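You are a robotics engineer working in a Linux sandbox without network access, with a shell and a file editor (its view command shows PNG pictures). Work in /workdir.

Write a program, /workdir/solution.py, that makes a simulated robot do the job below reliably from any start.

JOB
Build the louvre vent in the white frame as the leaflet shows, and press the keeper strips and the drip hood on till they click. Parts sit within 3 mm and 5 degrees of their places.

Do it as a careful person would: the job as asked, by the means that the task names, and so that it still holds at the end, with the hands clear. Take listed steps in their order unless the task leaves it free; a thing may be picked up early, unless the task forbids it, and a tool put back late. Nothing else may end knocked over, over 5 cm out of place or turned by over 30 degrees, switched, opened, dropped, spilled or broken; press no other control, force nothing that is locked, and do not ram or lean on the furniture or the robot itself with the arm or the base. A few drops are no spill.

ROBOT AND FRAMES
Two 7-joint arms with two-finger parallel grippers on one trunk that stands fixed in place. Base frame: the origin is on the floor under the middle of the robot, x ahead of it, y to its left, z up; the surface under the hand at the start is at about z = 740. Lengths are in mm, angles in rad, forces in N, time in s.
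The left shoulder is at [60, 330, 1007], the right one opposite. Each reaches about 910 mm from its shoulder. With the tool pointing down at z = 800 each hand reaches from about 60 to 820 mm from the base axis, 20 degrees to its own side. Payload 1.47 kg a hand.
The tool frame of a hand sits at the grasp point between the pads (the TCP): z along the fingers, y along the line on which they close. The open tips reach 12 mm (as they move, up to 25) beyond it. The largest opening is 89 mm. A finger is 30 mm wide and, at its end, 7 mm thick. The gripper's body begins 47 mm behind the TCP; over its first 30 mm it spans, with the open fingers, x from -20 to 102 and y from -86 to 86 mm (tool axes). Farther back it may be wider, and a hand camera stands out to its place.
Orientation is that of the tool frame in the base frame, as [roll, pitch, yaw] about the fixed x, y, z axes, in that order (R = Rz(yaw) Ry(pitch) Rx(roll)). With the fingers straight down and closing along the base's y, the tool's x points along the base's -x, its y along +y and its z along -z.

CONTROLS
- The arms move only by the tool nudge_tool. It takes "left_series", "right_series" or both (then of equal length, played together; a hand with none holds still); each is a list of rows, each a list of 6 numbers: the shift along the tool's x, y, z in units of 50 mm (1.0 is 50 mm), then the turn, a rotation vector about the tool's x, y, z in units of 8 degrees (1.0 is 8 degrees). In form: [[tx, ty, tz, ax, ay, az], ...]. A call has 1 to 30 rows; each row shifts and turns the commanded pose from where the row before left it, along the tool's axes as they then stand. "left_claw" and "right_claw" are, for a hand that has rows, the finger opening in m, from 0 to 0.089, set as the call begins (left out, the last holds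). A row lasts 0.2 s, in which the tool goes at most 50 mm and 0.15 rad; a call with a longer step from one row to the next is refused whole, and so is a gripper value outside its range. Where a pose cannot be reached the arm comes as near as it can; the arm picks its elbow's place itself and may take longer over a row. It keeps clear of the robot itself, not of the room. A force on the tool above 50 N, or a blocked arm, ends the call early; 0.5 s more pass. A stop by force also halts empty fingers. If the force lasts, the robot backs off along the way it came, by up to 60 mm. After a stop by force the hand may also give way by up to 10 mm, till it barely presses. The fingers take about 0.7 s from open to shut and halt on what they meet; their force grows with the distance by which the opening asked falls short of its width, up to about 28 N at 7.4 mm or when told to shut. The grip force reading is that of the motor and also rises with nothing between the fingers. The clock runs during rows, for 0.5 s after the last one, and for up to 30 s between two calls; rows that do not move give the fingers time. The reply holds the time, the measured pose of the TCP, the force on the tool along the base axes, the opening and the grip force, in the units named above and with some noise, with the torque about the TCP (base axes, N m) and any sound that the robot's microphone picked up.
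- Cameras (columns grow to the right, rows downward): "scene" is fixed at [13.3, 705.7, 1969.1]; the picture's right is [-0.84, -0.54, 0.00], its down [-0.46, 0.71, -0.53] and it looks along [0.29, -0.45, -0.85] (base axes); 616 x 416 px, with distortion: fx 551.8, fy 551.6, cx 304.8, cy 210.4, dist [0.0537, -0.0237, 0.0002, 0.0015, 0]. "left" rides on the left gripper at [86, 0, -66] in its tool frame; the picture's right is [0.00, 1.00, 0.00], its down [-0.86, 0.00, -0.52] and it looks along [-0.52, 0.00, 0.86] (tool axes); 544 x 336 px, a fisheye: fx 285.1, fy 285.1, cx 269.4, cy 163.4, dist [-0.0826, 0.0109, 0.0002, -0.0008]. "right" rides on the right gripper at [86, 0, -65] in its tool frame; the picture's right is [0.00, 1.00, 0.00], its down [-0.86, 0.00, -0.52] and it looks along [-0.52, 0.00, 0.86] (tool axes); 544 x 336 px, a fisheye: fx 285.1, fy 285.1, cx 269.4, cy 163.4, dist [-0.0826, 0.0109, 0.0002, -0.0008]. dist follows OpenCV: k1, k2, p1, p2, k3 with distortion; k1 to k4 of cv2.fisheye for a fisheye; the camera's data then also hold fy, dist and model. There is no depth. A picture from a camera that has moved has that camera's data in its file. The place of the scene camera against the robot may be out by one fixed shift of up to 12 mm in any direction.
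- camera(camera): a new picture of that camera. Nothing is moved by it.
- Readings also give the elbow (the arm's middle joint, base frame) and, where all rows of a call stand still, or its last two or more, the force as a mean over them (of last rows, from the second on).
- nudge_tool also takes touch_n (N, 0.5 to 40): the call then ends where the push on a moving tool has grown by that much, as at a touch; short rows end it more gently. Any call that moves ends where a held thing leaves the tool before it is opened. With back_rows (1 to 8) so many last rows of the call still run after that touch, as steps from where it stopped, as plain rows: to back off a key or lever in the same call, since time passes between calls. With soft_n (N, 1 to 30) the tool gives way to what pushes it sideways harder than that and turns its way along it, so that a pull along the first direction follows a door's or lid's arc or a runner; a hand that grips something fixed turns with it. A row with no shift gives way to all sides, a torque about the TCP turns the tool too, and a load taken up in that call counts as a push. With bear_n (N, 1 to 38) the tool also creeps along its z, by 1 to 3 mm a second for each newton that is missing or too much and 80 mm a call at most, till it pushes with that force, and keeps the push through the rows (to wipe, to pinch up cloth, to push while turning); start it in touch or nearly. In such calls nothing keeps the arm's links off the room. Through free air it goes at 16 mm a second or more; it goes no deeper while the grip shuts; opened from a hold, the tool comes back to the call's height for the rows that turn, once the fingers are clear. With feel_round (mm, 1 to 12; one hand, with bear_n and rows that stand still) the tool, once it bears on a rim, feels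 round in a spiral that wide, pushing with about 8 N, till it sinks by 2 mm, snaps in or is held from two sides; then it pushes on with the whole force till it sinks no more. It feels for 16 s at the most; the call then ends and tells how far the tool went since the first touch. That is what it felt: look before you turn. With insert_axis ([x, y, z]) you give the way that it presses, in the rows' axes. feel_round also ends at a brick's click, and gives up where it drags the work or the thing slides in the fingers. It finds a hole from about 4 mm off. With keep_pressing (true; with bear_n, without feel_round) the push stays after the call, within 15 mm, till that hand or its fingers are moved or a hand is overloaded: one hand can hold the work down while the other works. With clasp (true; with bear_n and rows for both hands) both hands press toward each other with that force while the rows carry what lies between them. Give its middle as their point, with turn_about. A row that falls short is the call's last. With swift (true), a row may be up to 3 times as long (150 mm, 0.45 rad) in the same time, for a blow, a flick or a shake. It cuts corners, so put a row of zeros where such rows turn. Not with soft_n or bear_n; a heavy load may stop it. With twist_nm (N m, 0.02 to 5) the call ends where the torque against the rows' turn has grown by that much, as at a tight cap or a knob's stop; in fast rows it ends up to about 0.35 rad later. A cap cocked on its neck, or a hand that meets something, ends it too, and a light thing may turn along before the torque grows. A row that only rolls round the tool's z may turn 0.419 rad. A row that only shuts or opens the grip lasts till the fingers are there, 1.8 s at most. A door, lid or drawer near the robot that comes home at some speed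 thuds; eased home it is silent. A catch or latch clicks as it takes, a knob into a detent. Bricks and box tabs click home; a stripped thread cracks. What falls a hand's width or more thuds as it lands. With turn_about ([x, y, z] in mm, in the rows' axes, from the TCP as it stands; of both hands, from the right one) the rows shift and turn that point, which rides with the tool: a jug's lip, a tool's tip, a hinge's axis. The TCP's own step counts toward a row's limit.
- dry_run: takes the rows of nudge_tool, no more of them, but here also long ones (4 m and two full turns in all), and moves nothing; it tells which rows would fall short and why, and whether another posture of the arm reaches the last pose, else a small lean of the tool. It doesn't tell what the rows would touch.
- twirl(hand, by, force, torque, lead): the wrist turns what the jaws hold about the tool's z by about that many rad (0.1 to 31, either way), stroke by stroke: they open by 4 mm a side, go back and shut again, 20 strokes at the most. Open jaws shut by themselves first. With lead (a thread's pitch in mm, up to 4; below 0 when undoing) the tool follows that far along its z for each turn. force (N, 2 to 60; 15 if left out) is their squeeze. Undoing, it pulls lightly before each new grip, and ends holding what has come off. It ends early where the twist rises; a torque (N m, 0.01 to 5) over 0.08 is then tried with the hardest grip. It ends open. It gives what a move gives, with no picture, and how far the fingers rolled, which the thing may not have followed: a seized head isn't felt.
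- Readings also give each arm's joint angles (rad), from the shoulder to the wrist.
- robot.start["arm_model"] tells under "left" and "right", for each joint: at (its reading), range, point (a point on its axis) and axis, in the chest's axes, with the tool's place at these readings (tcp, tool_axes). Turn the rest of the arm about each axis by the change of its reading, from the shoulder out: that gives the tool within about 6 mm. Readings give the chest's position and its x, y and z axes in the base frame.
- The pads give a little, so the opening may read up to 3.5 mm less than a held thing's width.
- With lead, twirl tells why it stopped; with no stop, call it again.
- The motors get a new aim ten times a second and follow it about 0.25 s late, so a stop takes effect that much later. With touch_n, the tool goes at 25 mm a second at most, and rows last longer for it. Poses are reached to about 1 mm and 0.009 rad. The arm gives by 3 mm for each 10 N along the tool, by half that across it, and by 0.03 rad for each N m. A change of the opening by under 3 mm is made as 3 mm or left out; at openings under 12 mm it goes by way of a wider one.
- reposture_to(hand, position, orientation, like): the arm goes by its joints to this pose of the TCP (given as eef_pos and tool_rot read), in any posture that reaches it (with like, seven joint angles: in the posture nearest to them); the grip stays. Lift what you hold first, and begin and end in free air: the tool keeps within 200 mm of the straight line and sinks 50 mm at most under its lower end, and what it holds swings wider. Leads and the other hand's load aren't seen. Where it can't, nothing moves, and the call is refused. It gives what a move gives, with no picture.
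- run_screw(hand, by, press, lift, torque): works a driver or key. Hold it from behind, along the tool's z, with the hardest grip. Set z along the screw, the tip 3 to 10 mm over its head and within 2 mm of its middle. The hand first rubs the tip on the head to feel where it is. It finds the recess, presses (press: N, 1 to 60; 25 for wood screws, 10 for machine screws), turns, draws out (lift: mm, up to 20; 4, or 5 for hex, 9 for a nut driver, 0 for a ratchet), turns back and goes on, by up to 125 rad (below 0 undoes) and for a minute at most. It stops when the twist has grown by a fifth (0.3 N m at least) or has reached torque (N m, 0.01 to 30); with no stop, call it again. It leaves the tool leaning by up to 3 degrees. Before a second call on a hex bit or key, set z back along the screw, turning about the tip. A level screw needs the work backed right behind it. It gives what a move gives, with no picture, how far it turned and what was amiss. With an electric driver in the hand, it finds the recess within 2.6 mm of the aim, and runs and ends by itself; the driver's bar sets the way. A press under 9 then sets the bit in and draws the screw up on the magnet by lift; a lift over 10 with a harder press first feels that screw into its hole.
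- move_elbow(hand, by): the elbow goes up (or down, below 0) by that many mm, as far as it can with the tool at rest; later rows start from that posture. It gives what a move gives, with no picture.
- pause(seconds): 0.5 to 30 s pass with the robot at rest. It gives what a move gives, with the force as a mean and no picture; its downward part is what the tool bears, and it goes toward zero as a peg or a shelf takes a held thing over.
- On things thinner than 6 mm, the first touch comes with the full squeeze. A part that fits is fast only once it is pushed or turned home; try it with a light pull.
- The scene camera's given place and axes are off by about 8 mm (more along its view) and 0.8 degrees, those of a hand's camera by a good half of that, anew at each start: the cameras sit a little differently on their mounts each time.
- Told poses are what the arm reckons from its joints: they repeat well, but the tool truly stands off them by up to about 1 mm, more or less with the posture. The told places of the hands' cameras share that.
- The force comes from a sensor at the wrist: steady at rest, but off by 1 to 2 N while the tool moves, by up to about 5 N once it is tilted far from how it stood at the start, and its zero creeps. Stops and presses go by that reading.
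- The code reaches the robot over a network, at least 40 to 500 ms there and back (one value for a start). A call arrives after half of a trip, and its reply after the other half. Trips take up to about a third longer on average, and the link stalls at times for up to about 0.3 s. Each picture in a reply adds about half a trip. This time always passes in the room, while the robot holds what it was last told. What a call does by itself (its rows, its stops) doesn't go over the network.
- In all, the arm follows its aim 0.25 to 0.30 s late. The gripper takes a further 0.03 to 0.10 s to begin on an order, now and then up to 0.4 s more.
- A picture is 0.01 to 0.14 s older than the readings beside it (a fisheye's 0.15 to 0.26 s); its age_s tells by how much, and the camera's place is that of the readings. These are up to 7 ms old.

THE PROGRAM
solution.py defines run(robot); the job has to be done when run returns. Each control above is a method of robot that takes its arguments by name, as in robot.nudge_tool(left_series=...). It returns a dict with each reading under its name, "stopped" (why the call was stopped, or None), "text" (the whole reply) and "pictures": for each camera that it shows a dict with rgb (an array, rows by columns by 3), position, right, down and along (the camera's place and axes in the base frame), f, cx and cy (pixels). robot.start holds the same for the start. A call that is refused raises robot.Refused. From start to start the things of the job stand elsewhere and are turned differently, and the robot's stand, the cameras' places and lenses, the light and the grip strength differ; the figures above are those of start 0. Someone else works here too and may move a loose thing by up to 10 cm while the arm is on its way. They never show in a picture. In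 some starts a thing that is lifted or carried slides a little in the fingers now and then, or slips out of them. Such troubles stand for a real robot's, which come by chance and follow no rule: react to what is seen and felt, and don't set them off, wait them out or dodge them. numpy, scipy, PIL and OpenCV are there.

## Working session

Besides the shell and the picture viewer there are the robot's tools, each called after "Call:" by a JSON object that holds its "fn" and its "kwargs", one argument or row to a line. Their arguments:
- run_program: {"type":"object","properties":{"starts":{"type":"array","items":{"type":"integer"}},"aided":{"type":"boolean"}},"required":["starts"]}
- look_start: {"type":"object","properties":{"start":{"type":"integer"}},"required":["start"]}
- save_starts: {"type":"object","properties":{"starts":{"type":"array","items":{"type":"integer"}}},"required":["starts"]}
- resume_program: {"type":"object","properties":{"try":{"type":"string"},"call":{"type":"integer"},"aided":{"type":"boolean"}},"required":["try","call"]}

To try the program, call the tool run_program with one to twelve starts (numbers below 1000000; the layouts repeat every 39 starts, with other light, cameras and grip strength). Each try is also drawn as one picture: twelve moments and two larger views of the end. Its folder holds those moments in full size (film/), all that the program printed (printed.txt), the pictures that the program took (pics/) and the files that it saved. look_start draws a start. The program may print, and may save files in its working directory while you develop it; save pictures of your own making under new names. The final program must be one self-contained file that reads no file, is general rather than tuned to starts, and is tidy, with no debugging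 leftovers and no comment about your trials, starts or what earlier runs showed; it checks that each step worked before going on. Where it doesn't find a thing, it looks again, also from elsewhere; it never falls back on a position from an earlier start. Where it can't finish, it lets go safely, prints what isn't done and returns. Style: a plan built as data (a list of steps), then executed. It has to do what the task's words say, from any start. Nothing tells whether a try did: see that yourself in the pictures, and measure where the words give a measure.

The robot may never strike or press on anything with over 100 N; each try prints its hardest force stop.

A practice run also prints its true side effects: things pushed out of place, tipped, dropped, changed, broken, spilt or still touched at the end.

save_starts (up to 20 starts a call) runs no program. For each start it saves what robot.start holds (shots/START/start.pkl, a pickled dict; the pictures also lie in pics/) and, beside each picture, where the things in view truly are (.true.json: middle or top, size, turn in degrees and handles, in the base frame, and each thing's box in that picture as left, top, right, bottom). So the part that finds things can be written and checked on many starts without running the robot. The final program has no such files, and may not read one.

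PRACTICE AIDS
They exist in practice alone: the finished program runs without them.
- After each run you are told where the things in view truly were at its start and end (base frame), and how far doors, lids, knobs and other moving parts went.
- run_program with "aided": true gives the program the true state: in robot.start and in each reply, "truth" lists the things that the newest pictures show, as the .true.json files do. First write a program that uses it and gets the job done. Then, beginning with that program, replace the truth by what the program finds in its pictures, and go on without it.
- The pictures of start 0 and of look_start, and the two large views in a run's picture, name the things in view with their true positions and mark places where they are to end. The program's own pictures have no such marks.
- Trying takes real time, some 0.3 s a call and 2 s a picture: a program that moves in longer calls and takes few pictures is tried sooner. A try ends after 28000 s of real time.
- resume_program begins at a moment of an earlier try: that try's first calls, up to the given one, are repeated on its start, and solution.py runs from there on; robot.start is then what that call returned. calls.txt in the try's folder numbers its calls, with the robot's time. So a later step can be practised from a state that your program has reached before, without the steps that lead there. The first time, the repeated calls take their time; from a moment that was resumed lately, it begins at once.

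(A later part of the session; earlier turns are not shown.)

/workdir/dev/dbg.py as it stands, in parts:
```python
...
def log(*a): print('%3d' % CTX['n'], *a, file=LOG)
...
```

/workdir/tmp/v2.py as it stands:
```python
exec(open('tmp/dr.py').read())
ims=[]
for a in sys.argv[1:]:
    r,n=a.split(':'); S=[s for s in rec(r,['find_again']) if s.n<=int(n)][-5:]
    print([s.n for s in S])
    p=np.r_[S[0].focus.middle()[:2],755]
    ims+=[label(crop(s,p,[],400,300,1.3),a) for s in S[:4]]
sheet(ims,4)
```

Call:
{"fn": "run_program", "kwargs": {
  "starts": [4,1,24,7,29,2,5,8,18,32],
  "aided": true
}}

```text
start 4: the program ran to its end; ended at 1408 s after 686 calls; force stops 0; side effects: none; picture: runs/050_start4/film.png
truly, at the start (base frame, mm): insect screen middle [453.0, -289.0, 748.0], turned -91.0 degrees; black slat comb middle [481.0, -126.0, 767.0], turned -90.0 degrees; black slat comb middle [344.0, 114.0, 763.0], turned -179.0 degrees; louvre slat middle [381.0, 305.0, 764.0], turned -90.0 degrees; louvre slat middle [411.0, 305.0, 764.0], turned -90.0 degrees; louvre slat middle [441.0, 305.0, 764.0], turned -90.0 degrees; louvre slat middle [471.0, 305.0, 764.0], turned -90.0 degrees; louvre slat middle [501.0, 305.0, 764.0], turned -90.0 degrees; louvre slat middle [531.0, 305.0, 764.0], turned -90.0 degrees; louvre slat middle [561.0, 305.0, 764.0], turned -90.0 degrees; white keeper strip middle [615.0, 315.0, 746.0], turned 4.0 degrees; white keeper strip middle [821.0, 305.0, 746.0], turned -144.0 degrees; drip hood middle [645.0, -194.0, 747.0], turned -91.0 degrees; label middle [529.0, 565.0, 815.0], turned -90.0 degrees; label feeder middle [567.0, 565.0, 777.0], turned -90.0 degrees; leaflet middle [843.0, -69.0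, 873.0], turned -91.0 degrees
truly, at the end (base frame, mm): insect screen middle [516.0, 35.0, 761.0], turned 90.0 degrees; black slat comb middle [516.0, -54.0, 776.0], turned -90.0 degrees; black slat comb middle [516.0, 123.0, 776.0], turned -90.0 degrees; louvre slat middle [573.0, 35.0, 779.0], turned -90.0 degrees; louvre slat middle [600.0, 35.0, 779.0], turned -90.0 degrees; louvre slat middle [546.0, 34.0, 779.0], turned -90.0 degrees; louvre slat middle [519.0, 35.0, 779.0], turned -90.0 degrees; louvre slat middle [465.0, 36.0, 779.0], turned 90.0 degrees; louvre slat middle [492.0, 35.0, 779.0], turned -90.0 degrees; louvre slat middle [438.0, 35.0, 779.0], turned -90.0 degrees; white keeper strip middle [516.0, -54.0, 803.0], turned 90.0 degrees; white keeper strip middle [516.0, 123.0, 803.0], turned 90.0 degrees; drip hood middle [632.0, 35.0, 796.0], turned -90.0 degrees; label middle [529.0, 565.0, 815.0], turned -90.0 degrees; mailer right inner wall middle [471.0, 697.0, 741.0], turned to 0.0 degrees (shut 90.0, open 0.0); label feeder middle [567.0, 565.0, 777.0], turned -90.0 degrees
truly, parts that move: mailer right inner wall turns from 90 (shut) to 0 (open) degrees: 0 at the start, 0 to 0 on the way, 0 at the end
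The louvre vent is built.

start 1: the program ran to its end; ended at 1980 s after 1059 calls; force stops 0; side effects: none; picture: runs/050_start1/film.png
truly, at the start (base frame, mm): insect screen middle [520.0, -265.0, 748.0], turned 67.0 degrees; black slat comb middle [531.0, -26.0, 767.0], turned -90.0 degrees; black slat comb middle [531.0, -78.0, 767.0], turned -90.0 degrees; louvre slat middle [431.0, 405.0, 764.0], turned -90.0 degrees; louvre slat middle [461.0, 405.0, 764.0], turned -90.0 degrees; louvre slat middle [491.0, 405.0, 764.0], turned -90.0 degrees; louvre slat middle [521.0, 405.0, 764.0], turned -90.0 degrees; louvre slat middle [551.0, 405.0, 764.0], turned -90.0 degrees; louvre slat middle [581.0, 405.0, 764.0], turned -90.0 degrees; louvre slat middle [611.0, 405.0, 764.0], turned -90.0 degrees; white keeper strip middle [660.0, 409.0, 746.0], turned 6.0 degrees; white keeper strip middle [767.0, 430.0, 746.0], turned -23.0 degrees; drip hood middle [746.0, -222.0, 747.0], turned 14.0 degrees; label middle [579.0, 665.0, 815.0], turned -90.0 degrees
truly, at the end (base frame, mm): insect screen middle [566.0, 134.0, 761.0], turned -90.0 degrees; black slat comb middle [566.0, 223.0, 776.0], turned -90.0 degrees; black slat comb middle [566.0, 47.0, 776.0], turned -90.0 degrees; louvre slat middle [488.0, 136.0, 779.0], turned 90.0 degrees; louvre slat middle [650.0, 134.0, 779.0], turned -90.0 degrees; louvre slat middle [596.0, 134.0, 779.0], turned 90.0 degrees; louvre slat middle [623.0, 134.0, 779.0], turned 90.0 degrees; louvre slat middle [542.0, 135.0, 779.0], turned 90.0 degrees; louvre slat middle [569.0, 134.0, 779.0], turned 90.0 degrees; louvre slat middle [515.0, 134.0, 779.0], turned -90.0 degrees; white keeper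 strip middle [566.0, 47.0, 803.0], turned -90.0 degrees; white keeper strip middle [566.0, 223.0, 803.0], turned -90.0 degrees; drip hood middle [682.0, 135.0, 796.0], turned -90.0 degrees; label middle [579.0, 665.0, 815.0], turned -90.0 degrees
truly, parts that move: mailer right inner wall turns from 90 (shut) to 0 (open) degrees: 0 at the start, 0 to 0 on the way, 0 at the end
The louvre vent is built.

start 24: the program ran to its end; ended at 1437 s after 680 calls; force stops 0; side effects: none; picture: runs/050_start24/film.png
truly, at the start (base frame, mm): insect screen middle [417.0, -359.0, 748.0], turned -58.0 degrees; black slat comb middle [426.0, -102.0, 763.0], turned -88.0 degrees; black slat comb middle [431.0, -178.0, 767.0], turned -90.0 degrees; louvre slat middle [331.0, 305.0, 764.0], turned -90.0 degrees; louvre slat middle [361.0, 305.0, 764.0], turned -90.0 degrees; louvre slat middle [391.0, 305.0, 764.0], turned -90.0 degrees; louvre slat middle [421.0, 305.0, 764.0], turned -90.0 degrees; louvre slat middle [451.0, 305.0, 764.0], turned -90.0 degrees; louvre slat middle [481.0, 305.0, 764.0], turned -90.0 degrees; louvre slat middle [511.0, 305.0, 764.0], turned -90.0 degrees; white keeper strip middle [635.0, 392.0, 746.0], turned 56.0 degrees; white keeper strip middle [644.0, 182.0, 746.0], turned -6.0 degrees; drip hood middle [700.0, -240.0, 747.0], turned 7.0 degrees; label middle [479.0, 565.0, 815.0], turned -90.0 degrees
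truly, at the end (base frame, mm): insect screen middle [467.0, 35.0, 761.0], turned 90.0 degrees; black slat comb middle [467.0, 123.0, 777.0], turned -90.0 degrees; black slat comb middle [467.0, -53.0, 777.0], turned -90.0 degrees; louvre slat middle [305.0, -15.0, 741.0], turned 95.0 degrees; louvre slat middle [497.0, 34.0, 779.0], turned -90.0 degrees; louvre slat middle [551.0, 36.0, 779.0], turned 90.0 degrees; louvre slat middle [524.0, 35.0, 779.0], turned 90.0 degrees; louvre slat middle [480.0, 279.0, 764.0], turned -90.0 degrees; louvre slat middle [497.0, 254.0, 770.0], turned -90.0 degrees; louvre slat middle [512.0, 305.0, 764.0], turned -90.0 degrees; white keeper strip middle [635.0, 392.0, 746.0], turned 56.0 degrees; white keeper strip middle [644.0, 182.0, 746.0], turned -6.0 degrees; drip hood middle [700.0, -240.0, 747.0], turned 7.0 degrees; label middle [479.0, 565.0, 815.0], turned -90.0 degrees; label feeder middle [517.0, 565.0, 777.0], turned -90.0 degrees; mailer right inner wall middle [421.0, 697.0, 741.0], turned to 0.0 degrees (shut 90.0, open 0.0)
truly, parts that move: mailer right inner wall turns from 90 (shut) to 0 (open) degrees: 0 at the start, 0 to 0 on the way, 0 at the end; mailer right front ear turns from 90 (shut) to 0 (open) degrees: -0 at the start, -0 to -0 on the way, -0 at the end
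Stopped: the part is not in the fingers. Not done: slide slat 4 into its slots; slide slat 5 into its slots; slide slat 6 into its slots; start the last slat in its slots by the near wall and let it slide home; press a keeper strip onto the left comb; press a keeper strip onto the right comb; press the drip hood onto the far wall

start 7: the program ran to its end; ended at 1113 s after 593 calls; force stops 0; side effects: none; picture: runs/050_start7/film.png
truly, at the start (base frame, mm): insect screen middle [677.0, -447.0, 748.0], turned 13.0 degrees; black slat comb middle [581.0, -176.0, 767.0], turned -90.0 degrees; black slat comb middle [581.0, -228.0, 767.0], turned -90.0 degrees; louvre slat middle [481.0, 255.0, 764.0], turned -90.0 degrees; louvre slat middle [511.0, 255.0, 764.0], turned -90.0 degrees; louvre slat middle [541.0, 255.0, 764.0], turned -90.0 degrees; louvre slat middle [571.0, 255.0, 764.0], turned -90.0 degrees; louvre slat middle [601.0, 255.0, 764.0], turned -90.0 degrees; louvre slat middle [631.0, 255.0, 764.0], turned -90.0 degrees; louvre slat middle [661.0, 255.0, 764.0], turned -90.0 degrees; white keeper strip middle [716.0, 249.0, 746.0], turned -5.0 degrees; white keeper strip middle [869.0, 326.0, 746.0], turned 118.0 degrees; drip hood middle [867.0, -238.0, 747.0], turned 179.0 degrees
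truly, at the end (base frame, mm): insect screen middle [617.0, -15.0, 761.0], turned 90.0 degrees; black slat comb middle [617.0, 73.0, 777.0], turned -90.0 degrees; black slat comb middle [617.0, -104.0, 777.0], turned -90.0 degrees; louvre slat middle [481.0, 255.0, 764.0], turned -90.0 degrees; louvre slat middle [511.0, 255.0, 764.0], turned -90.0 degrees; louvre slat middle [541.0, 255.0, 764.0], turned -90.0 degrees; louvre slat middle [571.0, 255.0, 764.0], turned -90.0 degrees; louvre slat middle [701.0, -15.0, 779.0], turned 90.0 degrees; louvre slat middle [662.0, 251.0, 762.0], turned -97.0 degrees; louvre slat middle [662.0, 252.0, 759.0], turned -97.0 degrees; white keeper strip middle [716.0, 249.0, 746.0], turned -5.0 degrees; white keeper strip middle [869.0, 326.0, 746.0], turned 118.0 degrees; drip hood middle [867.0, -238.0, 747.0], turned 179.0 degrees; mailer right front ear middle [487.0, 720.0, 741.0], turned to -0.0 degrees (shut 90.0, open 0.0); label middle [629.0, 515.0, 815.0], turned -90.0 degrees; mailer right inner wall middle [571.0, 647.0, 741.0], turned to 0.0 degrees (shut 90.0, open 0.0)
truly, parts that move: mailer right front ear turns from 90 (shut) to 0 (open) degrees: -0 at the start, -0 to -0 on the way, -0 at the end; mailer right inner wall turns from 90 (shut) to 0 (open) degrees: 0 at the start, 0 to 0 on the way, 0 at the end; mailer right wall top turns from 90 (shut) to 0 (open) degrees: 0 at the start, 0 to 0 on the way, 0 at the end
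Stopped: the part is not in the fingers. Not done: slide slat 2 into its slots; slide slat 3 into its slots; slide slat 4 into its slots; slide slat 5 into its slots; slide slat 6 into its slots; start the last slat in its slots by the near wall and let it slide home; press a keeper strip onto the left comb; press a keeper strip onto the right comb; press the drip hood onto the far wall

start 29: the program ran to its end; ended at 1204 s after 649 calls; force stops 0; side effects: none; picture: runs/050_start29/film.png
truly, at the start (base frame, mm): insect screen middle [724.0, -432.0, 748.0], turned -72.0 degrees; black slat comb middle [400.0, -44.0, 763.0], turned 168.0 degrees; black slat comb middle [460.0, -314.0, 763.0], turned 26.0 degrees; louvre slat middle [431.0, 205.0, 764.0], turned -90.0 degrees; louvre slat middle [461.0, 205.0, 764.0], turned -90.0 degrees; louvre slat middle [491.0, 205.0, 764.0], turned -90.0 degrees; louvre slat middle [521.0, 205.0, 764.0], turned -90.0 degrees; louvre slat middle [551.0, 205.0, 764.0], turned -90.0 degrees; louvre slat middle [581.0, 205.0, 764.0], turned -90.0 degrees; louvre slat middle [611.0, 205.0, 764.0], turned -90.0 degrees; white keeper strip middle [697.0, 227.0, 746.0], turned 18.0 degrees; white keeper strip middle [732.0, -10.0, 746.0], turned 178.0 degrees; drip hood middle [704.0, -227.0, 747.0], turned 60.0 degrees
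truly, at the end (base frame, mm): insect screen middle [566.0, -64.0, 761.0], turned -90.0 degrees; black slat comb middle [567.0, 23.0, 776.0], turned -90.0 degrees; black slat comb middle [567.0, -153.0, 776.0], turned -90.0 degrees; louvre slat middle [395.0, 203.0, 741.0], turned -92.0 degrees; louvre slat middle [651.0, -65.0, 779.0], turned 90.0 degrees; louvre slat middle [624.0, -65.0, 779.0], turned -90.0 degrees; louvre slat middle [597.0, -66.0, 779.0], turned 90.0 degrees; louvre slat middle [570.0, -66.0, 779.0], turned -90.0 degrees; louvre slat middle [543.0, -66.0, 779.0], turned 90.0 degrees; louvre slat middle [516.0, -64.0, 779.0], turned -90.0 degrees; white keeper strip middle [697.0, 227.0, 746.0], turned 18.0 degrees; white keeper strip middle [732.0, -10.0, 746.0], turned 178.0 degrees; drip hood middle [704.0, -227.0, 747.0], turned 60.0 degrees; mailer right front ear middle [437.0, 670.0, 741.0], turned to -0.0 degrees (shut 90.0, open 0.0); label middle [579.0, 465.0, 815.0], turned -90.0 degrees; mailer right inner wall middle [521.0, 597.0, 741.0], turned to 0.0 degrees (shut 90.0, open 0.0)
truly, parts that move: mailer right front ear turns from 90 (shut) to 0 (open) degrees: -0 at the start, -0 to -0 on the way, -0 at the end; mailer right inner wall turns from 90 (shut) to 0 (open) degrees: 0 at the start, 0 to 0 on the way, 0 at the end
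Stopped: something keeps the hand from the slat. Not done: start the last slat in its slots by the near wall and let it slide home; press a keeper strip onto the left comb; press a keeper strip onto the right comb; press the drip hood onto the far wall

start 2: the program ran to its end; ended at 1509 s after 804 calls; force stops 0; side effects: none; picture: runs/050_start2/film.png
truly, at the start (base frame, mm): insect screen middle [458.0, -440.0, 748.0], turned -162.0 degrees; black slat comb middle [481.0, -226.0, 767.0], turned -90.0 degrees; black slat comb middle [360.0, -28.0, 763.0], turned -2.0 degrees; louvre slat middle [381.0, 205.0, 764.0], turned -90.0 degrees; louvre slat middle [411.0, 205.0, 764.0], turned -90.0 degrees; louvre slat middle [441.0, 205.0, 764.0], turned -90.0 degrees; louvre slat middle [471.0, 205.0, 764.0], turned -90.0 degrees; louvre slat middle [501.0, 205.0, 764.0], turned -90.0 degrees; louvre slat middle [531.0, 205.0, 764.0], turned -90.0 degrees; louvre slat middle [561.0, 205.0, 764.0], turned -90.0 degrees; white keeper strip middle [602.0, 220.0, 746.0], turned -2.0 degrees; white keeper strip middle [666.0, 262.0, 746.0], turned -10.0 degrees; drip hood middle [747.0, -405.0, 747.0], turned -26.0 degrees; label middle [529.0, 465.0, 815.0], turned -90.0 degrees; mailer right inner wall middle [471.0, 597.0, 741.0], turned to 0.0 degrees (shut 90.0, open 0.0); mailer right front ear middle [387.0, 670.0, 741.0], turned to -0.0 degrees (shut 90.0, open 0.0)
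truly, at the end (base frame, mm): insect screen middle [516.0, -65.0, 761.0], turned -90.0 degrees; black slat comb middle [515.0, 23.0, 776.0], turned -90.0 degrees; black slat comb middle [516.0, -154.0, 776.0], turned -90.0 degrees; louvre slat middle [492.0, -65.0, 779.0], turned -90.0 degrees; louvre slat middle [573.0, -66.0, 779.0], turned -90.0 degrees; louvre slat middle [546.0, -65.0, 779.0], turned 90.0 degrees; louvre slat middle [600.0, -65.0, 779.0], turned -90.0 degrees; louvre slat middle [465.0, -66.0, 779.0], turned 90.0 degrees; louvre slat middle [519.0, -65.0, 779.0], turned -90.0 degrees; louvre slat middle [438.0, -66.0, 779.0], turned 90.0 degrees; white keeper strip middle [516.0, -154.0, 803.0], turned -90.0 degrees; white keeper strip middle [515.0, 23.0, 803.0], turned -90.0 degrees; drip hood middle [632.0, -65.0, 796.0], turned -90.0 degrees; label middle [529.0, 465.0, 815.0], turned -90.0 degrees; mailer right front ear middle [387.0, 670.0, 741.0], turned to -0.0 degrees (shut 90.0, open 0.0); mailer right inner wall middle [471.0, 597.0, 741.0], turned to 0.0 degrees (shut 90.0, open 0.0)
truly, parts that move: mailer right inner wall turns from 90 (shut) to 0 (open) degrees: 0 at the start, 0 to 0 on the way, 0 at the end; mailer right front ear turns from 90 (shut) to 0 (open) degrees: -0 at the start, -0 to -0 on the way, -0 at the end
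The louvre vent is built.

start 5: the program ran to its end; ended at 665 s after 286 calls; force stops 0; side effects: none; picture: runs/050_start5/film.png
truly, at the start (base frame, mm): insect screen middle [573.0, -287.0, 748.0], turned -179.0 degrees; black slat comb middle [481.0, -76.0, 767.0], turned -90.0 degrees; black slat comb middle [481.0, -128.0, 767.0], turned -90.0 degrees; louvre slat middle [381.0, 355.0, 764.0], turned -90.0 degrees; louvre slat middle [411.0, 355.0, 764.0], turned -90.0 degrees; louvre slat middle [441.0, 355.0, 764.0], turned -90.0 degrees; louvre slat middle [471.0, 355.0, 764.0], turned -90.0 degrees; louvre slat middle [501.0, 355.0, 764.0], turned -90.0 degrees; louvre slat middle [531.0, 355.0, 764.0], turned -90.0 degrees; louvre slat middle [561.0, 355.0, 764.0], turned -90.0 degrees; white keeper strip middle [610.0, 384.0, 746.0], turned 5.0 degrees; white keeper strip middle [789.0, 375.0, 746.0], turned 179.0 degrees; drip hood middle [689.0, -172.0, 747.0], turned 95.0 degrees; leaflet middle [852.0, -24.0, 873.0], turned -88.0 degrees
truly, at the end (base frame, mm): insect screen middle [517.0, 85.0, 761.0], turned 90.0 degrees; black slat comb middle [482.0, -53.0, 760.0], turned -90.0 degrees; black slat comb middle [481.0, -128.0, 767.0], turned -90.0 degrees; louvre slat middle [381.0, 355.0, 764.0], turned -90.0 degrees; louvre slat middle [411.0, 355.0, 764.0], turned -90.0 degrees; louvre slat middle [441.0, 355.0, 764.0], turned -90.0 degrees; louvre slat middle [471.0, 355.0, 764.0], turned -90.0 degrees; louvre slat middle [501.0, 355.0, 764.0], turned -90.0 degrees; louvre slat middle [531.0, 355.0, 764.0], turned -90.0 degrees; louvre slat middle [561.0, 355.0, 764.0], turned -90.0 degrees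; white keeper strip middle [610.0, 384.0, 746.0], turned 5.0 degrees; drip hood middle [689.0, -172.0, 747.0], turned 95.0 degrees; label middle [529.0, 615.0, 815.0], turned -90.0 degrees; label feeder middle [567.0, 615.0, 777.0], turned -90.0 degrees; mailer right inner wall middle [471.0, 747.0, 741.0], turned to 0.0 degrees (shut 90.0, open 0.0); mailer right front ear middle [387.0, 820.0, 741.0], turned to -0.0 degrees (shut 90.0, open 0.0)
truly, parts that move: mailer right inner wall turns from 90 (shut) to 0 (open) degrees: 0 at the start, 0 to 0 on the way, 0 at the end; mailer right front ear turns from 90 (shut) to 0 (open) degrees: -0 at the start, -0 to -0 on the way, -0 at the end
Stopped: something keeps the hand from the comb. Not done: stand a comb along the left wall; stand a comb along the right wall; slide slat 1 into its slots; slide slat 2 into its slots; slide slat 3 into its slots; slide slat 4 into its slots; slide slat 5 into its slots; slide slat 6 into its slots; start the last slat in its slots by the near wall and let it slide home; press a keeper strip onto the left comb; press a keeper strip onto the right comb; press the drip hood onto the far wall

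start 8: the program ran to its end; ended at 1660 s after 861 calls; force stops 0; side effects: none; picture: runs/050_start8/film.png
truly, at the start (base frame, mm): insect screen middle [518.0, -367.0, 748.0], turned 85.0 degrees; black slat comb middle [481.0, -176.0, 767.0], turned -90.0 degrees; black slat comb middle [481.0, -228.0, 767.0], turned -90.0 degrees; louvre slat middle [381.0, 255.0, 764.0], turned -90.0 degrees; louvre slat middle [411.0, 255.0, 764.0], turned -90.0 degrees; louvre slat middle [441.0, 255.0, 764.0], turned -90.0 degrees; louvre slat middle [471.0, 255.0, 764.0], turned -90.0 degrees; louvre slat middle [501.0, 255.0, 764.0], turned -90.0 degrees; louvre slat middle [531.0, 255.0, 764.0], turned -90.0 degrees; louvre slat middle [561.0, 255.0, 764.0], turned -90.0 degrees; white keeper strip middle [619.0, 256.0, 746.0], turned 3.0 degrees; white keeper strip middle [690.0, 304.0, 746.0], turned -7.0 degrees; drip hood middle [781.0, -325.0, 747.0], turned -2.0 degrees; label middle [529.0, 515.0, 815.0], turned -90.0 degrees; label feeder middle [567.0, 515.0, 777.0], turned -90.0 degrees
truly, at the end (base frame, mm): insect screen middle [516.0, -14.0, 761.0], turned 90.0 degrees; black slat comb middle [517.0, 73.0, 776.0], turned -90.0 degrees; black slat comb middle [516.0, -104.0, 776.0], turned -90.0 degrees; louvre slat middle [466.0, -16.0, 779.0], turned 90.0 degrees; louvre slat middle [574.0, -16.0, 779.0], turned -90.0 degrees; louvre slat middle [601.0, -16.0, 779.0], turned 90.0 degrees; louvre slat middle [520.0, -16.0, 779.0], turned 90.0 degrees; louvre slat middle [547.0, -15.0, 779.0], turned 90.0 degrees; louvre slat middle [493.0, -15.0, 779.0], turned -90.0 degrees; louvre slat middle [439.0, -15.0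, 779.0], turned -90.0 degrees; white keeper strip middle [517.0, 73.0, 803.0], turned -90.0 degrees; white keeper strip middle [516.0, -104.0, 803.0], turned 90.0 degrees; drip hood middle [632.0, -15.0, 796.0], turned -90.0 degrees; label middle [529.0, 515.0, 815.0], turned -90.0 degrees; mailer right front ear middle [387.0, 720.0, 741.0], turned to -0.0 degrees (shut 90.0, open 0.0); mailer right inner wall middle [471.0, 647.0, 741.0], turned to 0.0 degrees (shut 90.0, open 0.0)
truly, parts that move: mailer right front ear turns from 90 (shut) to 0 (open) degrees: -0 at the start, -0 to -0 on the way, -0 at the end; mailer right inner wall turns from 90 (shut) to 0 (open) degrees: 0 at the start, 0 to 0 on the way, 0 at the end; mailer right wall top turns from 90 (shut) to 0 (open) degrees: 0 at the start, 0 to 0 on the way, 0 at the end; mailer right outer wall turns from 90 (shut) to 0 (open) degrees: 0 at the start, 0 to 0 on the way, 0 at the end
The louvre vent is built.

start 18: the program ran to its end; ended at 1718 s after 788 calls; force stops 0; side effects: none; picture: runs/050_start18/film.png
truly, at the start (base frame, mm): insect screen middle [480.0, -329.0, 748.0], turned -179.0 degrees; black slat comb middle [639.0, -242.0, 763.0], turned 172.0 degrees; black slat comb middle [760.0, -132.0, 763.0], turned 6.0 degrees; louvre slat middle [431.0, 305.0, 764.0], turned -90.0 degrees; louvre slat middle [461.0, 305.0, 764.0], turned -90.0 degrees; louvre slat middle [491.0, 305.0, 764.0], turned -90.0 degrees; louvre slat middle [521.0, 305.0, 764.0], turned -90.0 degrees; louvre slat middle [551.0, 305.0, 764.0], turned -90.0 degrees; louvre slat middle [581.0, 305.0, 764.0], turned -90.0 degrees; louvre slat middle [611.0, 305.0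, 764.0], turned -90.0 degrees; white keeper strip middle [802.0, 321.0, 746.0], turned -102.0 degrees; white keeper strip middle [753.0, 145.0, 746.0], turned -12.0 degrees; drip hood middle [706.0, -262.0, 747.0], turned -86.0 degrees; label middle [579.0, 565.0, 815.0], turned -90.0 degrees; label feeder middle [617.0, 565.0, 777.0], turned -90.0 degrees
truly, at the end (base frame, mm): insect screen middle [567.0, 35.0, 761.0], turned -90.0 degrees; black slat comb middle [566.0, 123.0, 776.0], turned -90.0 degrees; black slat comb middle [566.0, -53.0, 776.0], turned -90.0 degrees; louvre slat middle [542.0, 35.0, 779.0], turned 90.0 degrees; louvre slat middle [569.0, 35.0, 779.0], turned -90.0 degrees; louvre slat middle [650.0, 34.0, 779.0], turned -90.0 degrees; louvre slat middle [623.0, 35.0, 779.0], turned -90.0 degrees; louvre slat middle [596.0, 34.0, 779.0], turned -90.0 degrees; louvre slat middle [515.0, 34.0, 779.0], turned 90.0 degrees; louvre slat middle [488.0, 35.0, 779.0], turned 90.0 degrees; white keeper strip middle [566.0, 123.0, 803.0], turned -90.0 degrees; white keeper strip middle [566.0, -53.0, 803.0], turned 90.0 degrees; drip hood middle [682.0, 35.0, 796.0], turned -90.0 degrees; label middle [579.0, 565.0, 815.0], turned -90.0 degrees; mailer right front ear middle [437.0, 770.0, 741.0], turned to -0.0 degrees (shut 90.0, open 0.0); label feeder middle [617.0, 565.0, 777.0], turned -90.0 degrees
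truly, parts that move: mailer right front ear turns from 90 (shut) to 0 (open) degrees: -0 at the start, -0 to -0 on the way, -0 at the end; mailer right inner wall turns from 90 (shut) to 0 (open) degrees: 0 at the start, 0 to 0 on the way, 0 at the end; mailer right wall top turns from 90 (shut) to 0 (open) degrees: 0 at the start, 0 to 0 on the way, 0 at the end
The louvre vent is built.

start 32: the program ran to its end; ended at 684 s after 303 calls; force stops 0; side effects: none; picture: runs/050_start32/film.png
truly, at the start (base frame, mm): insect screen middle [593.0, -279.0, 748.0], turned 147.0 degrees; black slat comb middle [631.0, -26.0, 767.0], turned -90.0 degrees; black slat comb middle [631.0, -78.0, 767.0], turned -90.0 degrees; louvre slat middle [531.0, 405.0, 764.0], turned -90.0 degrees; louvre slat middle [561.0, 405.0, 764.0], turned -90.0 degrees; louvre slat middle [591.0, 405.0, 764.0], turned -90.0 degrees; louvre slat middle [621.0, 405.0, 764.0], turned -90.0 degrees; louvre slat middle [651.0, 405.0, 764.0], turned -90.0 degrees; louvre slat middle [681.0, 405.0, 764.0], turned -90.0 degrees; louvre slat middle [711.0, 405.0, 764.0], turned -90.0 degrees; white keeper strip middle [766.0, 430.0, 746.0], turned -4.0 degrees; white keeper strip middle [917.0, 471.0, 746.0], turned -84.0 degrees; drip hood middle [818.0, -29.0, 747.0], turned 75.0 degrees
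truly, at the end (base frame, mm): insect screen middle [665.0, 136.0, 761.0], turned 90.0 degrees; black slat comb middle [631.0, -8.0, 760.0], turned -90.0 degrees; black slat comb middle [667.0, 223.0, 777.0], turned -90.0 degrees; louvre slat middle [531.0, 405.0, 764.0], turned -90.0 degrees; louvre slat middle [561.0, 405.0, 764.0], turned -90.0 degrees; louvre slat middle [591.0, 405.0, 764.0], turned -90.0 degrees; louvre slat middle [621.0, 405.0, 764.0], turned -90.0 degrees; louvre slat middle [651.0, 405.0, 764.0], turned -90.0 degrees; louvre slat middle [681.0, 405.0, 764.0], turned -90.0 degrees; louvre slat middle [711.0, 405.0, 764.0], turned -90.0 degrees; white keeper strip middle [766.0, 430.0, 746.0], turned -4.0 degrees; white keeper strip middle [917.0, 471.0, 746.0], turned -84.0 degrees; drip hood middle [818.0, -29.0, 747.0], turned 75.0 degrees
truly, parts that move: mailer right inner wall turns from 90 (shut) to 0 (open) degrees: 0 at the start, 0 to 0 on the way, 0 at the end
Stopped: no comb is to be found within reach. Not done: stand a comb along the right wall; slide slat 1 into its slots; slide slat 2 into its slots; slide slat 3 into its slots; slide slat 4 into its slots; slide slat 5 into its slots; slide slat 6 into its slots; start the last slat in its slots by the near wall and let it slide home; press a keeper strip onto the left comb; press a keeper strip onto the right comb; press the drip hood onto the far wall
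```

```bash
cd /workdir; cat > tmp/tl.sh <<'EOF'
#!/bin/bash
# tl.sh RUN_startS N : last N notable lines
grep "DROP\|find_again\|TROUBLE\| plan \|STOP\|sight_load\|handed\|picked\|thud" runs/$1/log.txt | sed -E 's/ +/ /g; s/astray //; s/merit //' | cut -c1-165 | tail -$2
EOF
chmod +x tmp/tl.sh; for s in 5 32 29; do echo "#### $s"; tmp/tl.sh 050_start$s 19; done
```

```text
#### 5
152 TROUBLE in close_on something keeps the hand from the comb
169 find_again True comb [481.3 -53.8 759.7] tilt 77 pitch -0 True 2.00 true [482.0, -53.0, 760.0] tilt 79
169 plan (481.4 -30.9 754.6|-0.2) left grasp(36 18 28|lean 0 77|yaw -0) w48 HANDOVER grasp(-27 0 54|lean -0 -0|yaw 180) 4.7s
174 TROUBLE in close_on something keeps the hand from the comb
191 find_again True comb [481.5 -53.7 759.6] tilt 77 pitch 0 True 2.00 true [482.0, -53.0, 760.0] tilt 79
191 plan (481.6 -30.8 754.4|-0.3) left grasp(36 18 28|lean 0 77|yaw -0) w48 HANDOVER grasp(-27 0 54|lean -0 -0|yaw 180) 5.1s
196 TROUBLE in close_on something keeps the hand from the comb
213 find_again True comb [481.6 -53.6 759.6] tilt 77 pitch 0 True 2.00 true [482.0, -53.0, 760.0] tilt 79
213 plan (481.7 -30.8 754.5|-0.3) left grasp(36 18 28|lean 0 77|yaw -0) w48 HANDOVER grasp(-27 0 54|lean -0 -0|yaw 180) 4.8s
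218 TROUBLE in close_on something keeps the hand from the comb
235 find_again True comb [481.4 -53.6 759.8] tilt 78 pitch -0 True 2.00 true [482.0, -53.0, 760.0] tilt 79
235 plan (481.6 -30.7 754.8|-0.3) left grasp(36 18 27|lean 0 78|yaw -0) w48 HANDOVER grasp(-27 0 54|lean -0 -0|yaw 180) 5.2s
240 TROUBLE in close_on something keeps the hand from the comb
257 find_again True comb [481.5 -53.6 759.7] tilt 78 pitch -0 True 2.00 true [482.0, -53.0, 760.0] tilt 79
257 plan (481.7 -30.7 754.7|-0.3) left grasp(36 18 27|lean 0 78|yaw -0) w48 HANDOVER grasp(-27 0 54|lean -0 -0|yaw 180) 5.0s
262 TROUBLE in close_on something keeps the hand from the comb
279 find_again True comb [481.4 -53.4 759.7] tilt 77 pitch -0 True 2.00 true [482.0, -53.0, 760.0] tilt 79
279 plan (481.6 -30.5 754.6|-0.3) right grasp(-36 18 27|lean -0 77|yaw -180) w48 HANDOVER grasp(27 -0 54|lean 0 -0|yaw -0) 5.3s
284 TROUBLE in close_on something keeps the hand from the comb
#### 32
212 TROUBLE in approach no comb is to be found within reach
227 find_again True comb [630.7 -8.4 760.6] tilt 46 pitch 0 True 2.00 true [631.0, -8.0, 760.0] tilt 46
227 plan (630.7 8.5 744.3|-0.1) None
227 TROUBLE in approach no comb is to be found within reach
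242 find_again True comb [630.8 -8.3 760.5] tilt 46 pitch 0 True 2.00 true [631.0, -8.0, 760.0] tilt 46
242 plan (630.8 8.6 744.2|-0.1) None
242 TROUBLE in approach no comb is to be found within reach
257 find_again True comb [630.9 -8.4 760.6] tilt 46 pitch 0 True 2.00 true [631.0, -8.0, 760.0] tilt 46
257 plan (630.9 8.5 744.3|-0.1) None
257 TROUBLE in approach no comb is to be found within reach
272 find_again True comb [630.8 -8.4 760.5] tilt 46 pitch 0 True 2.00 true [631.0, -8.0, 760.0] tilt 46
272 plan (630.9 8.5 744.2|-0.1) None
272 TROUBLE in approach no comb is to be found within reach
287 find_again True comb [630.8 -8.4 760.5] tilt 46 pitch 0 True 2.00 true [631.0, -8.0, 760.0] tilt 46
287 plan (630.8 8.5 744.2|-0.1) None
287 TROUBLE in approach no comb is to be found within reach
302 find_again True comb [630.7 -8.5 760.5] tilt 46 pitch -0 True 2.00 true [631.0, -8.0, 760.0] tilt 46
302 plan (630.7 8.4 744.2|-0.0) None
302 TROUBLE in approach no comb is to be found within reach
#### 29
515 TROUBLE in close_on something keeps the hand from the slat
532 find_again True slat [393.8 202.8 753.4] tilt 64 pitch -3 True 2.00 true [395.0, 203.0, 741.0] tilt 90
532 plan (410.9 202.7 745.2|-91.5) left grasp(-55 21 19|lean -0 90|yaw -180) w38 HANDOVER grasp(0 0 48|lean 0 -0|yaw -0) 5.0s
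537 TROUBLE in close_on something keeps the hand from the slat
554 find_again True slat [393.4 202.9 746.9] tilt 74 pitch 1 True 2.00 true [395.0, 203.0, 741.0] tilt 90
554 plan (411.7 202.2 741.8|87.8) left grasp(55 -18 24|lean 0 -74|yaw 0) w37 HANDOVER grasp(-3 0 51|lean -15 -0|yaw 180) 4.9s
559 TROUBLE in close_on something keeps the hand from the slat
576 find_again True slat [394.9 202.7 743.6] tilt 85 pitch 1 True 2.00 true [395.0, 203.0, 741.0] tilt 90
576 plan (413.8 202.0 741.9|87.9) left grasp(55 -24 19|lean 0 -90|yaw 0) w38 HANDOVER grasp(0 0 48|lean -0 -0|yaw 180) 4.2s
581 TROUBLE in close_on something keeps the hand from the slat
598 find_again True slat [395.1 202.9 743.3] tilt 97 pitch -0 True 2.00 true [395.0, 203.0, 741.0] tilt 90
598 plan (376.3 203.6 745.7|-92.1) left grasp(-55 -24 19|lean -0 -90|yaw 180) w38 HANDOVER grasp(0 0 48|lean 0 -0|yaw -0) 4.1s
603 TROUBLE in close_on something keeps the hand from the slat
620 find_again True slat [394.9 203.1 743.5] tilt 83 pitch 0 True 2.00 true [395.0, 203.0, 741.0] tilt 90
620 plan (413.7 202.3 741.1|-92.3) left grasp(-55 24 19|lean -0 90|yaw -180) w38 HANDOVER grasp(0 0 48|lean 0 -0|yaw -0) 4.5s
625 TROUBLE in close_on something keeps the hand from the slat
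642 find_again True slat [394.8 203. 740.9] tilt 90 pitch -0 True 2.00 true [395.0, 203.0, 741.0] tilt 90
642 plan (413.7 202.3 740.9|-92.2) left grasp(-55 24 19|lean -0 90|yaw -180) w38 HANDOVER grasp(0 0 48|lean 0 -0|yaw -0) 4.2s
647 TROUBLE in close_on something keeps the hand from the slat
```

```bash
cd /workdir && for s in 7 24; do echo "#### $s"; tmp/tl.sh 050_start$s 36; done
```

```text
#### 7
278 picked gap 2.9 grip 24.5
280 DROP slat (631.4 251.6 828.5|88.3) f 0.00 roll -40
280 TROUBLE in attempt dropped
300 find_again True slat [639.7 253.8 758.1] tilt 83 pitch 0 True 2.00 true [639.0, 254.0, 759.0] tilt 90
300 plan (658.6 253.3 755.8|-91.6) left grasp(-76 20 19|lean 15 75|yaw 165) w38 HANDOVER grasp(0 0 43|lean 0 -0|yaw -0) 4.2s
308 TROUBLE in pick_up the part is not in the fingers
325 find_again True slat [659.1 253.3 762.1] tilt 89 pitch 1 True 2.00 true [659.0, 253.0, 762.0] tilt 90
325 plan (678.0 250.7 761.8|-97.9) left grasp(-78 12 19|lean 0 90|yaw -0) w38 HANDOVER grasp(0 0 43|lean 0 -0|yaw -0) 4.6s
334 picked gap 37.6 grip 28.0
343 sight_load [ 0.24 -1.29 -1.28 0.2 0.26 -0.3 ] sup [0.34 0.95] true [581.0, -8.0, 969.0] tilt 135 slat [582. -6.5 968.8] tilt 45 pitch -13
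349 TROUBLE in hand_over the part is not in the fingers
372 find_again True slat [661.2 252.5 759.9] tilt 101 pitch -1 True 2.00 true [662.0, 253.0, 759.0] tilt 90
372 plan (679.7 250.1 763.4|82.4) left grasp(78 -8 18|lean -0 -79|yaw 180) w38 HANDOVER grasp(0 0 43|lean -0 -0|yaw 180) 5.0s
381 picked gap 37.6 grip 27.1
390 sight_load [ 1.16 2.49 -1.47 6.14 -1.35 -0.5 ] sup [0.33 0.58] true [576.0, -4.0, 962.0] tilt 137 slat [575.7 -3.2 960.9] tilt 47 pitch 31
396 TROUBLE in hand_over the part is not in the fingers
419 find_again True slat [663.1 253.3 762. ] tilt 84 pitch 0 True 2.00 true [663.0, 253.0, 762.0] tilt 90
419 plan (681.8 250.8 760.0|-97.4) left grasp(-55 21 19|lean -0 90|yaw -180) w38 HANDOVER grasp(0 0 43|lean 0 -0|yaw -0) 4.5s
428 picked gap 37.6 grip 27.3
437 sight_load [ 1.32 1.03 -1.66 5.81 -0.05 -0.16] sup [0.35 0.71] true [578.0, -3.0, 986.0] tilt 121 slat [579.6 -3.1 984.3] tilt 58 pitch 19
443 TROUBLE in hand_over the part is not in the fingers
466 find_again True slat [662.3 252.5 759.9] tilt 80 pitch -0 True 2.00 true [663.0, 253.0, 759.0] tilt 90
466 plan (643.8 254.8 756.6|82.7) left grasp(78 12 19|lean 0 90|yaw -0) w38 HANDOVER grasp(0 0 43|lean 0 -0|yaw -0) 4.8s
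475 picked gap 37.2 grip 27.3
484 sight_load [ 1.5 -2.31 -0.19 -1.06 0.12 0.61] sup [0.38 0.65] true [508.0, -7.0, 998.0] tilt 69 slat [508.7 -7.3 996.1] tilt 59 pitch -25
490 TROUBLE in hand_over the part is not in the fingers
513 find_again True slat [659. 252.3 762.1] tilt 84 pitch -0 True 2.00 true [659.0, 252.0, 762.0] tilt 90
513 plan (677.7 249.9 760.0|-97.3) left grasp(-55 17 19|lean -0 90|yaw -180) w38 HANDOVER grasp(0 0 43|lean 0 -0|yaw -0) 4.2s
522 picked gap 37.6 grip 27.3
531 sight_load [ 0.99 0.93 -0.36 4.83 0.02 0.06] sup [0.37 0.72] true [578.0, -4.0, 985.0] tilt 120 slat [579.1 -4.8 984.6] tilt 58 pitch 19
537 TROUBLE in hand_over the part is not in the fingers
560 find_again True slat [660.7 252. 757.8] tilt 78 pitch -0 True 2.00 true [662.0, 253.0, 759.0] tilt 90
560 plan (679.2 249.8 753.9|-97.0) left grasp(-31 21 19|lean -0 90|yaw -180) w38 HANDOVER grasp(23 -0 46|lean 15 -0|yaw -0) 4.4s
569 picked gap 37.2 grip 27.3
578 sight_load [ 0.05 2.52 -0.63 4.41 -0.11 -0.16] sup [0.4 0.61] true [557.0, 3.0, 977.0] tilt 112 slat [557.4 2. 976.3] tilt 57 pitch 15
584 TROUBLE in hand_over the part is not in the fingers
#### 24
338 find_again True slat [350.2 303. 758.8] tilt 90 pitch -0 True 2.00 true [352.0, 303.0, 759.0] tilt 90
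338 plan (369.2 302.9 758.8|-90.1) right grasp(78 12 19|lean -0 90|yaw -180) w38 HANDOVER grasp(0 0 43|lean -0 -0|yaw 180) 5.0s
347 picked gap 40.3 grip 27.5
356 sight_load [ -2.09 -13.23 2.34 -3.47 0.1 -0.02] sup [0.26 0.46] true [410.0, 5.0, 950.0] tilt 55 slat [403.5 16.2 947.8] tilt 54 pitch 51
368 TROUBLE in hand_over the part is not in the fingers
392 find_again True slat [349.9 303.6 758.8] tilt 90 pitch -0 True 2.00 true [352.0, 304.0, 759.0] tilt 90
392 plan (330.9 303.6 758.8|89.8) right grasp(-78 12 19|lean 0 90|yaw -0) w38 HANDOVER grasp(0 0 43|lean -0 -0|yaw 180) 5.0s
400 picked gap 40.3 grip 28.2
408 sight_load [ 0.11 -1.34 0.48 -3.4 0.17 -0.19] sup [0.33 0.74] true [363.0, 7.0, 1010.0] tilt 109 slat [ 362.2 6.5 1009.8] tilt 69 pitch 42
414 handed over gap 2.9 load [-0.23 0. 0.01 0. 0.02 0. ]
430 plan (330.6 304.9 744.8|89.9) right grasp(-3 0 46|lean -15 -0|yaw 180) w3 lean 0 1.1s
436 plan (342.2 266.1 744.8|89.9) right grasp(0 0 43|lean 0 -0|yaw -0) w3 lean 0 1.1s
444 TROUBLE in pick_up the part is not in the fingers
493 find_again True slat [481.3 305.1 763.8] tilt 0 pitch 0 False 0.72 true [481.0, 305.0, 764.0] tilt 0
493 plan (481.3 305.1 744.8|89.5) left grasp(0 0 43|lean 0 -0|yaw -0) w3 lean 0 0.8s
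504 picked gap 2.9 grip 25.2
506 DROP slat (479.3 271.4 813.4|83.1) f 0.12 roll 20
506 TROUBLE in attempt dropped
554 find_again True slat [467.1 276.2 767.3] tilt 51 pitch 1 True 2.00 true [467.0, 276.0, 767.0] tilt 58
554 plan (481.9 276.0 755.3|-90.0) left grasp(55 -0 19|lean 0 51|yaw -0) w31 HANDOVER grasp(-23 0 46|lean -15 -0|yaw 180) 5.4s
559 TROUBLE in pick_up the part is not in the fingers
577 find_again True slat [453.8 277. 777.5] tilt 0 pitch -0 True 2.00 true [454.0, 277.0, 777.0] tilt 0
577 plan (453.7 276.8 758.5|90.5) left grasp(0 0 43|lean -0 -0|yaw 180) w3 lean 0 0.9s
582 TROUBLE in pick_up the part is not in the fingers
600 find_again True slat [473.2 277.6 764.9] tilt 64 pitch 0 True 2.00 true [474.0, 278.0, 759.0] tilt 90
600 plan (490.2 277.7 756.4|90.2) left grasp(-84 -27 19|lean 15 -75|yaw -165) w38 HANDOVER grasp(0 0 43|lean -0 -0|yaw 180) 5.2s
605 TROUBLE in pick_up the part is not in the fingers
623 find_again True slat [478.1 276.1 756.1] tilt 77 pitch 0 True 2.00 true [479.0, 276.0, 759.0] tilt 90
623 plan (459.7 278.4 751.8|83.2) left grasp(-78 12 22|lean 0 77|yaw -0) w38 HANDOVER grasp(0 0 43|lean 0 -0|yaw -0) 5.0s
628 TROUBLE in pick_up the part is not in the fingers
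646 find_again True slat [477.6 277. 758.8] tilt 90 pitch 0 True 2.00 true [480.0, 277.0, 759.0] tilt 90
646 plan (496.4 274.6 758.8|-97.0) right grasp(78 12 19|lean -0 90|yaw -180) w38 HANDOVER grasp(0 0 43|lean -0 -0|yaw 180) 4.4s
652 TROUBLE in pick_up the part is not in the fingers
670 find_again True slat [477.3 277. 758.1] tilt 84 pitch 0 True 2.00 true [479.0, 277.0, 759.0] tilt 90
670 plan (458.5 279.4 756.2|82.8) left grasp(-78 12 19|lean 0 90|yaw -0) w38 HANDOVER grasp(0 0 43|lean 0 -0|yaw -0) 4.3s
678 TROUBLE in pick_up the part is not in the fingers
```

```bash
cd /workdir && python3 tmp/v2.py 050_start5:169 050_start32:227 050_start29:642 2>&1 | tail -1; tmp/tl.sh 050_start29 60 | head -42 | cut -c1-140 | grep -v picked
```

```text
[630, 633, 636, 639, 642]
 85 plan (724.0 -432.3 739.4|18.3) right grasp(0 0 30|lean 0 0|yaw 90) w4 lean 0 0.1s
112 plan (399.7 -44.1 739.4|-101.8) left grasp(0 0 54|lean 0 -0|yaw -0) w12 lean 0 1.5s
127 DROP comb (400.6 -44.7 824.7|-101.6) f 0.00 roll -40
127 TROUBLE in attempt dropped
145 find_again True comb [392.8 -44.8 745.5] tilt 90 pitch -0 True 2.00 true [393.0, -44.0, 746.0] tilt 90
145 plan (416.1 -42.3 745.5|-83.9) right grasp(-63 20 23|lean -0 90|yaw -180) w47 HANDOVER grasp(0 0 54|lean 0 -0|yaw -0) 4.5s
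162 sight_load [-0.51 0.12 0.53 -1.05 -0.05 0.17] sup [0.34 0.72] true [470.0, 2.0, 1013.0] tilt 84 comb [ 470.2 2.1 1012.8] tilt 84 pitch 6
168 handed over gap 12.1 load [ 0.51 -0. 0.49 -0. -0. -0. ]
190 plan (459.5 -313.8 739.4|116.1) right grasp(0 0 54|lean 0 -0|yaw -0) w12 lean 0 0.8s
225 plan (460.9 205.1 744.4|89.8) left grasp(0 0 43|lean 0 -0|yaw -0) w3 lean 0 1.1s
254 plan (490.8 205.1 744.4|89.9) left grasp(0 0 43|lean -0 -0|yaw 180) w3 lean 0 1.1s
281 plan (520.9 204.9 744.4|89.7) left grasp(0 0 43|lean -0 -0|yaw 180) w3 lean 0 0.9s
296 DROP slat (522.5 193.9 819.3|91.6) f 0.04 roll -40
296 TROUBLE in attempt dropped
314 find_again True slat [524.9 194.7 757.1] tilt 82 pitch -0 True 2.00 true [527.0, 195.0, 759.0] tilt 90
314 plan (506.0 194.7 754.6|90.1) left grasp(-7 0 27|lean 15 -0|yaw -0) w0 (525.0 72.7 751.2|90.1) > (525.0 125.7 751.2|90.1) 11.5s
337 find_again True slat [526.6 234.5 755.8] tilt 79 pitch -2 True 2.00 true [527.0, 233.0, 759.0] tilt 90
337 plan (545.3 234.3 752.0|90.0) left grasp(81 -24 19|lean -15 -75|yaw 165) w38 HANDOVER grasp(0 0 43|lean -0 -0|yaw 180) 5.3s
354 sight_load [ 1.48 0.22 -1.25 -1.82 0.17 -1.82] sup [0.31 0.46] true [536.0, -4.0, 968.0] tilt 124 slat [531.3 -5.9 964.3] tilt 47 pitch 
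360 handed over gap 2.8 load [-0.65 0. 0.47 0. 0.16 0. ]
391 plan (550.9 204.8 744.4|89.8) left grasp(0 0 43|lean -0 -0|yaw 180) w3 lean 0 0.9s
419 plan (580.7 204.9 744.4|89.8) left grasp(0 0 43|lean 0 -0|yaw -0) w3 lean 0 0.9s
447 plan (611.1 204.8 744.4|89.7) left grasp(0 0 43|lean -0 -0|yaw 180) w3 lean 0 0.8s
474 plan (430.1 153.2 744.4|89.4) left grasp(0 0 48|lean 0 -0|yaw -0) w3 lean 0 1.1s
479 plan (430.8 204.6 744.4|89.9) left grasp(0 0 48|lean -0 -0|yaw 180) w3 lean 0 1.0s
492 DROP slat (430.7 204.2 808.5|89.8) f 0.00 roll 20
492 TROUBLE in attempt dropped
510 find_again True slat [393. 202.9 740.9] tilt 90 pitch 0 True 2.00 true [395.0, 203.0, 741.0] tilt 90
510 plan (412.0 202.2 740.9|-92.2) left grasp(-55 24 19|lean -0 90|yaw -180) w38 HANDOVER grasp(0 0 48|lean 0 -0|yaw -0) 4.9s
515 TROUBLE in close_on something keeps the hand from the slat
```

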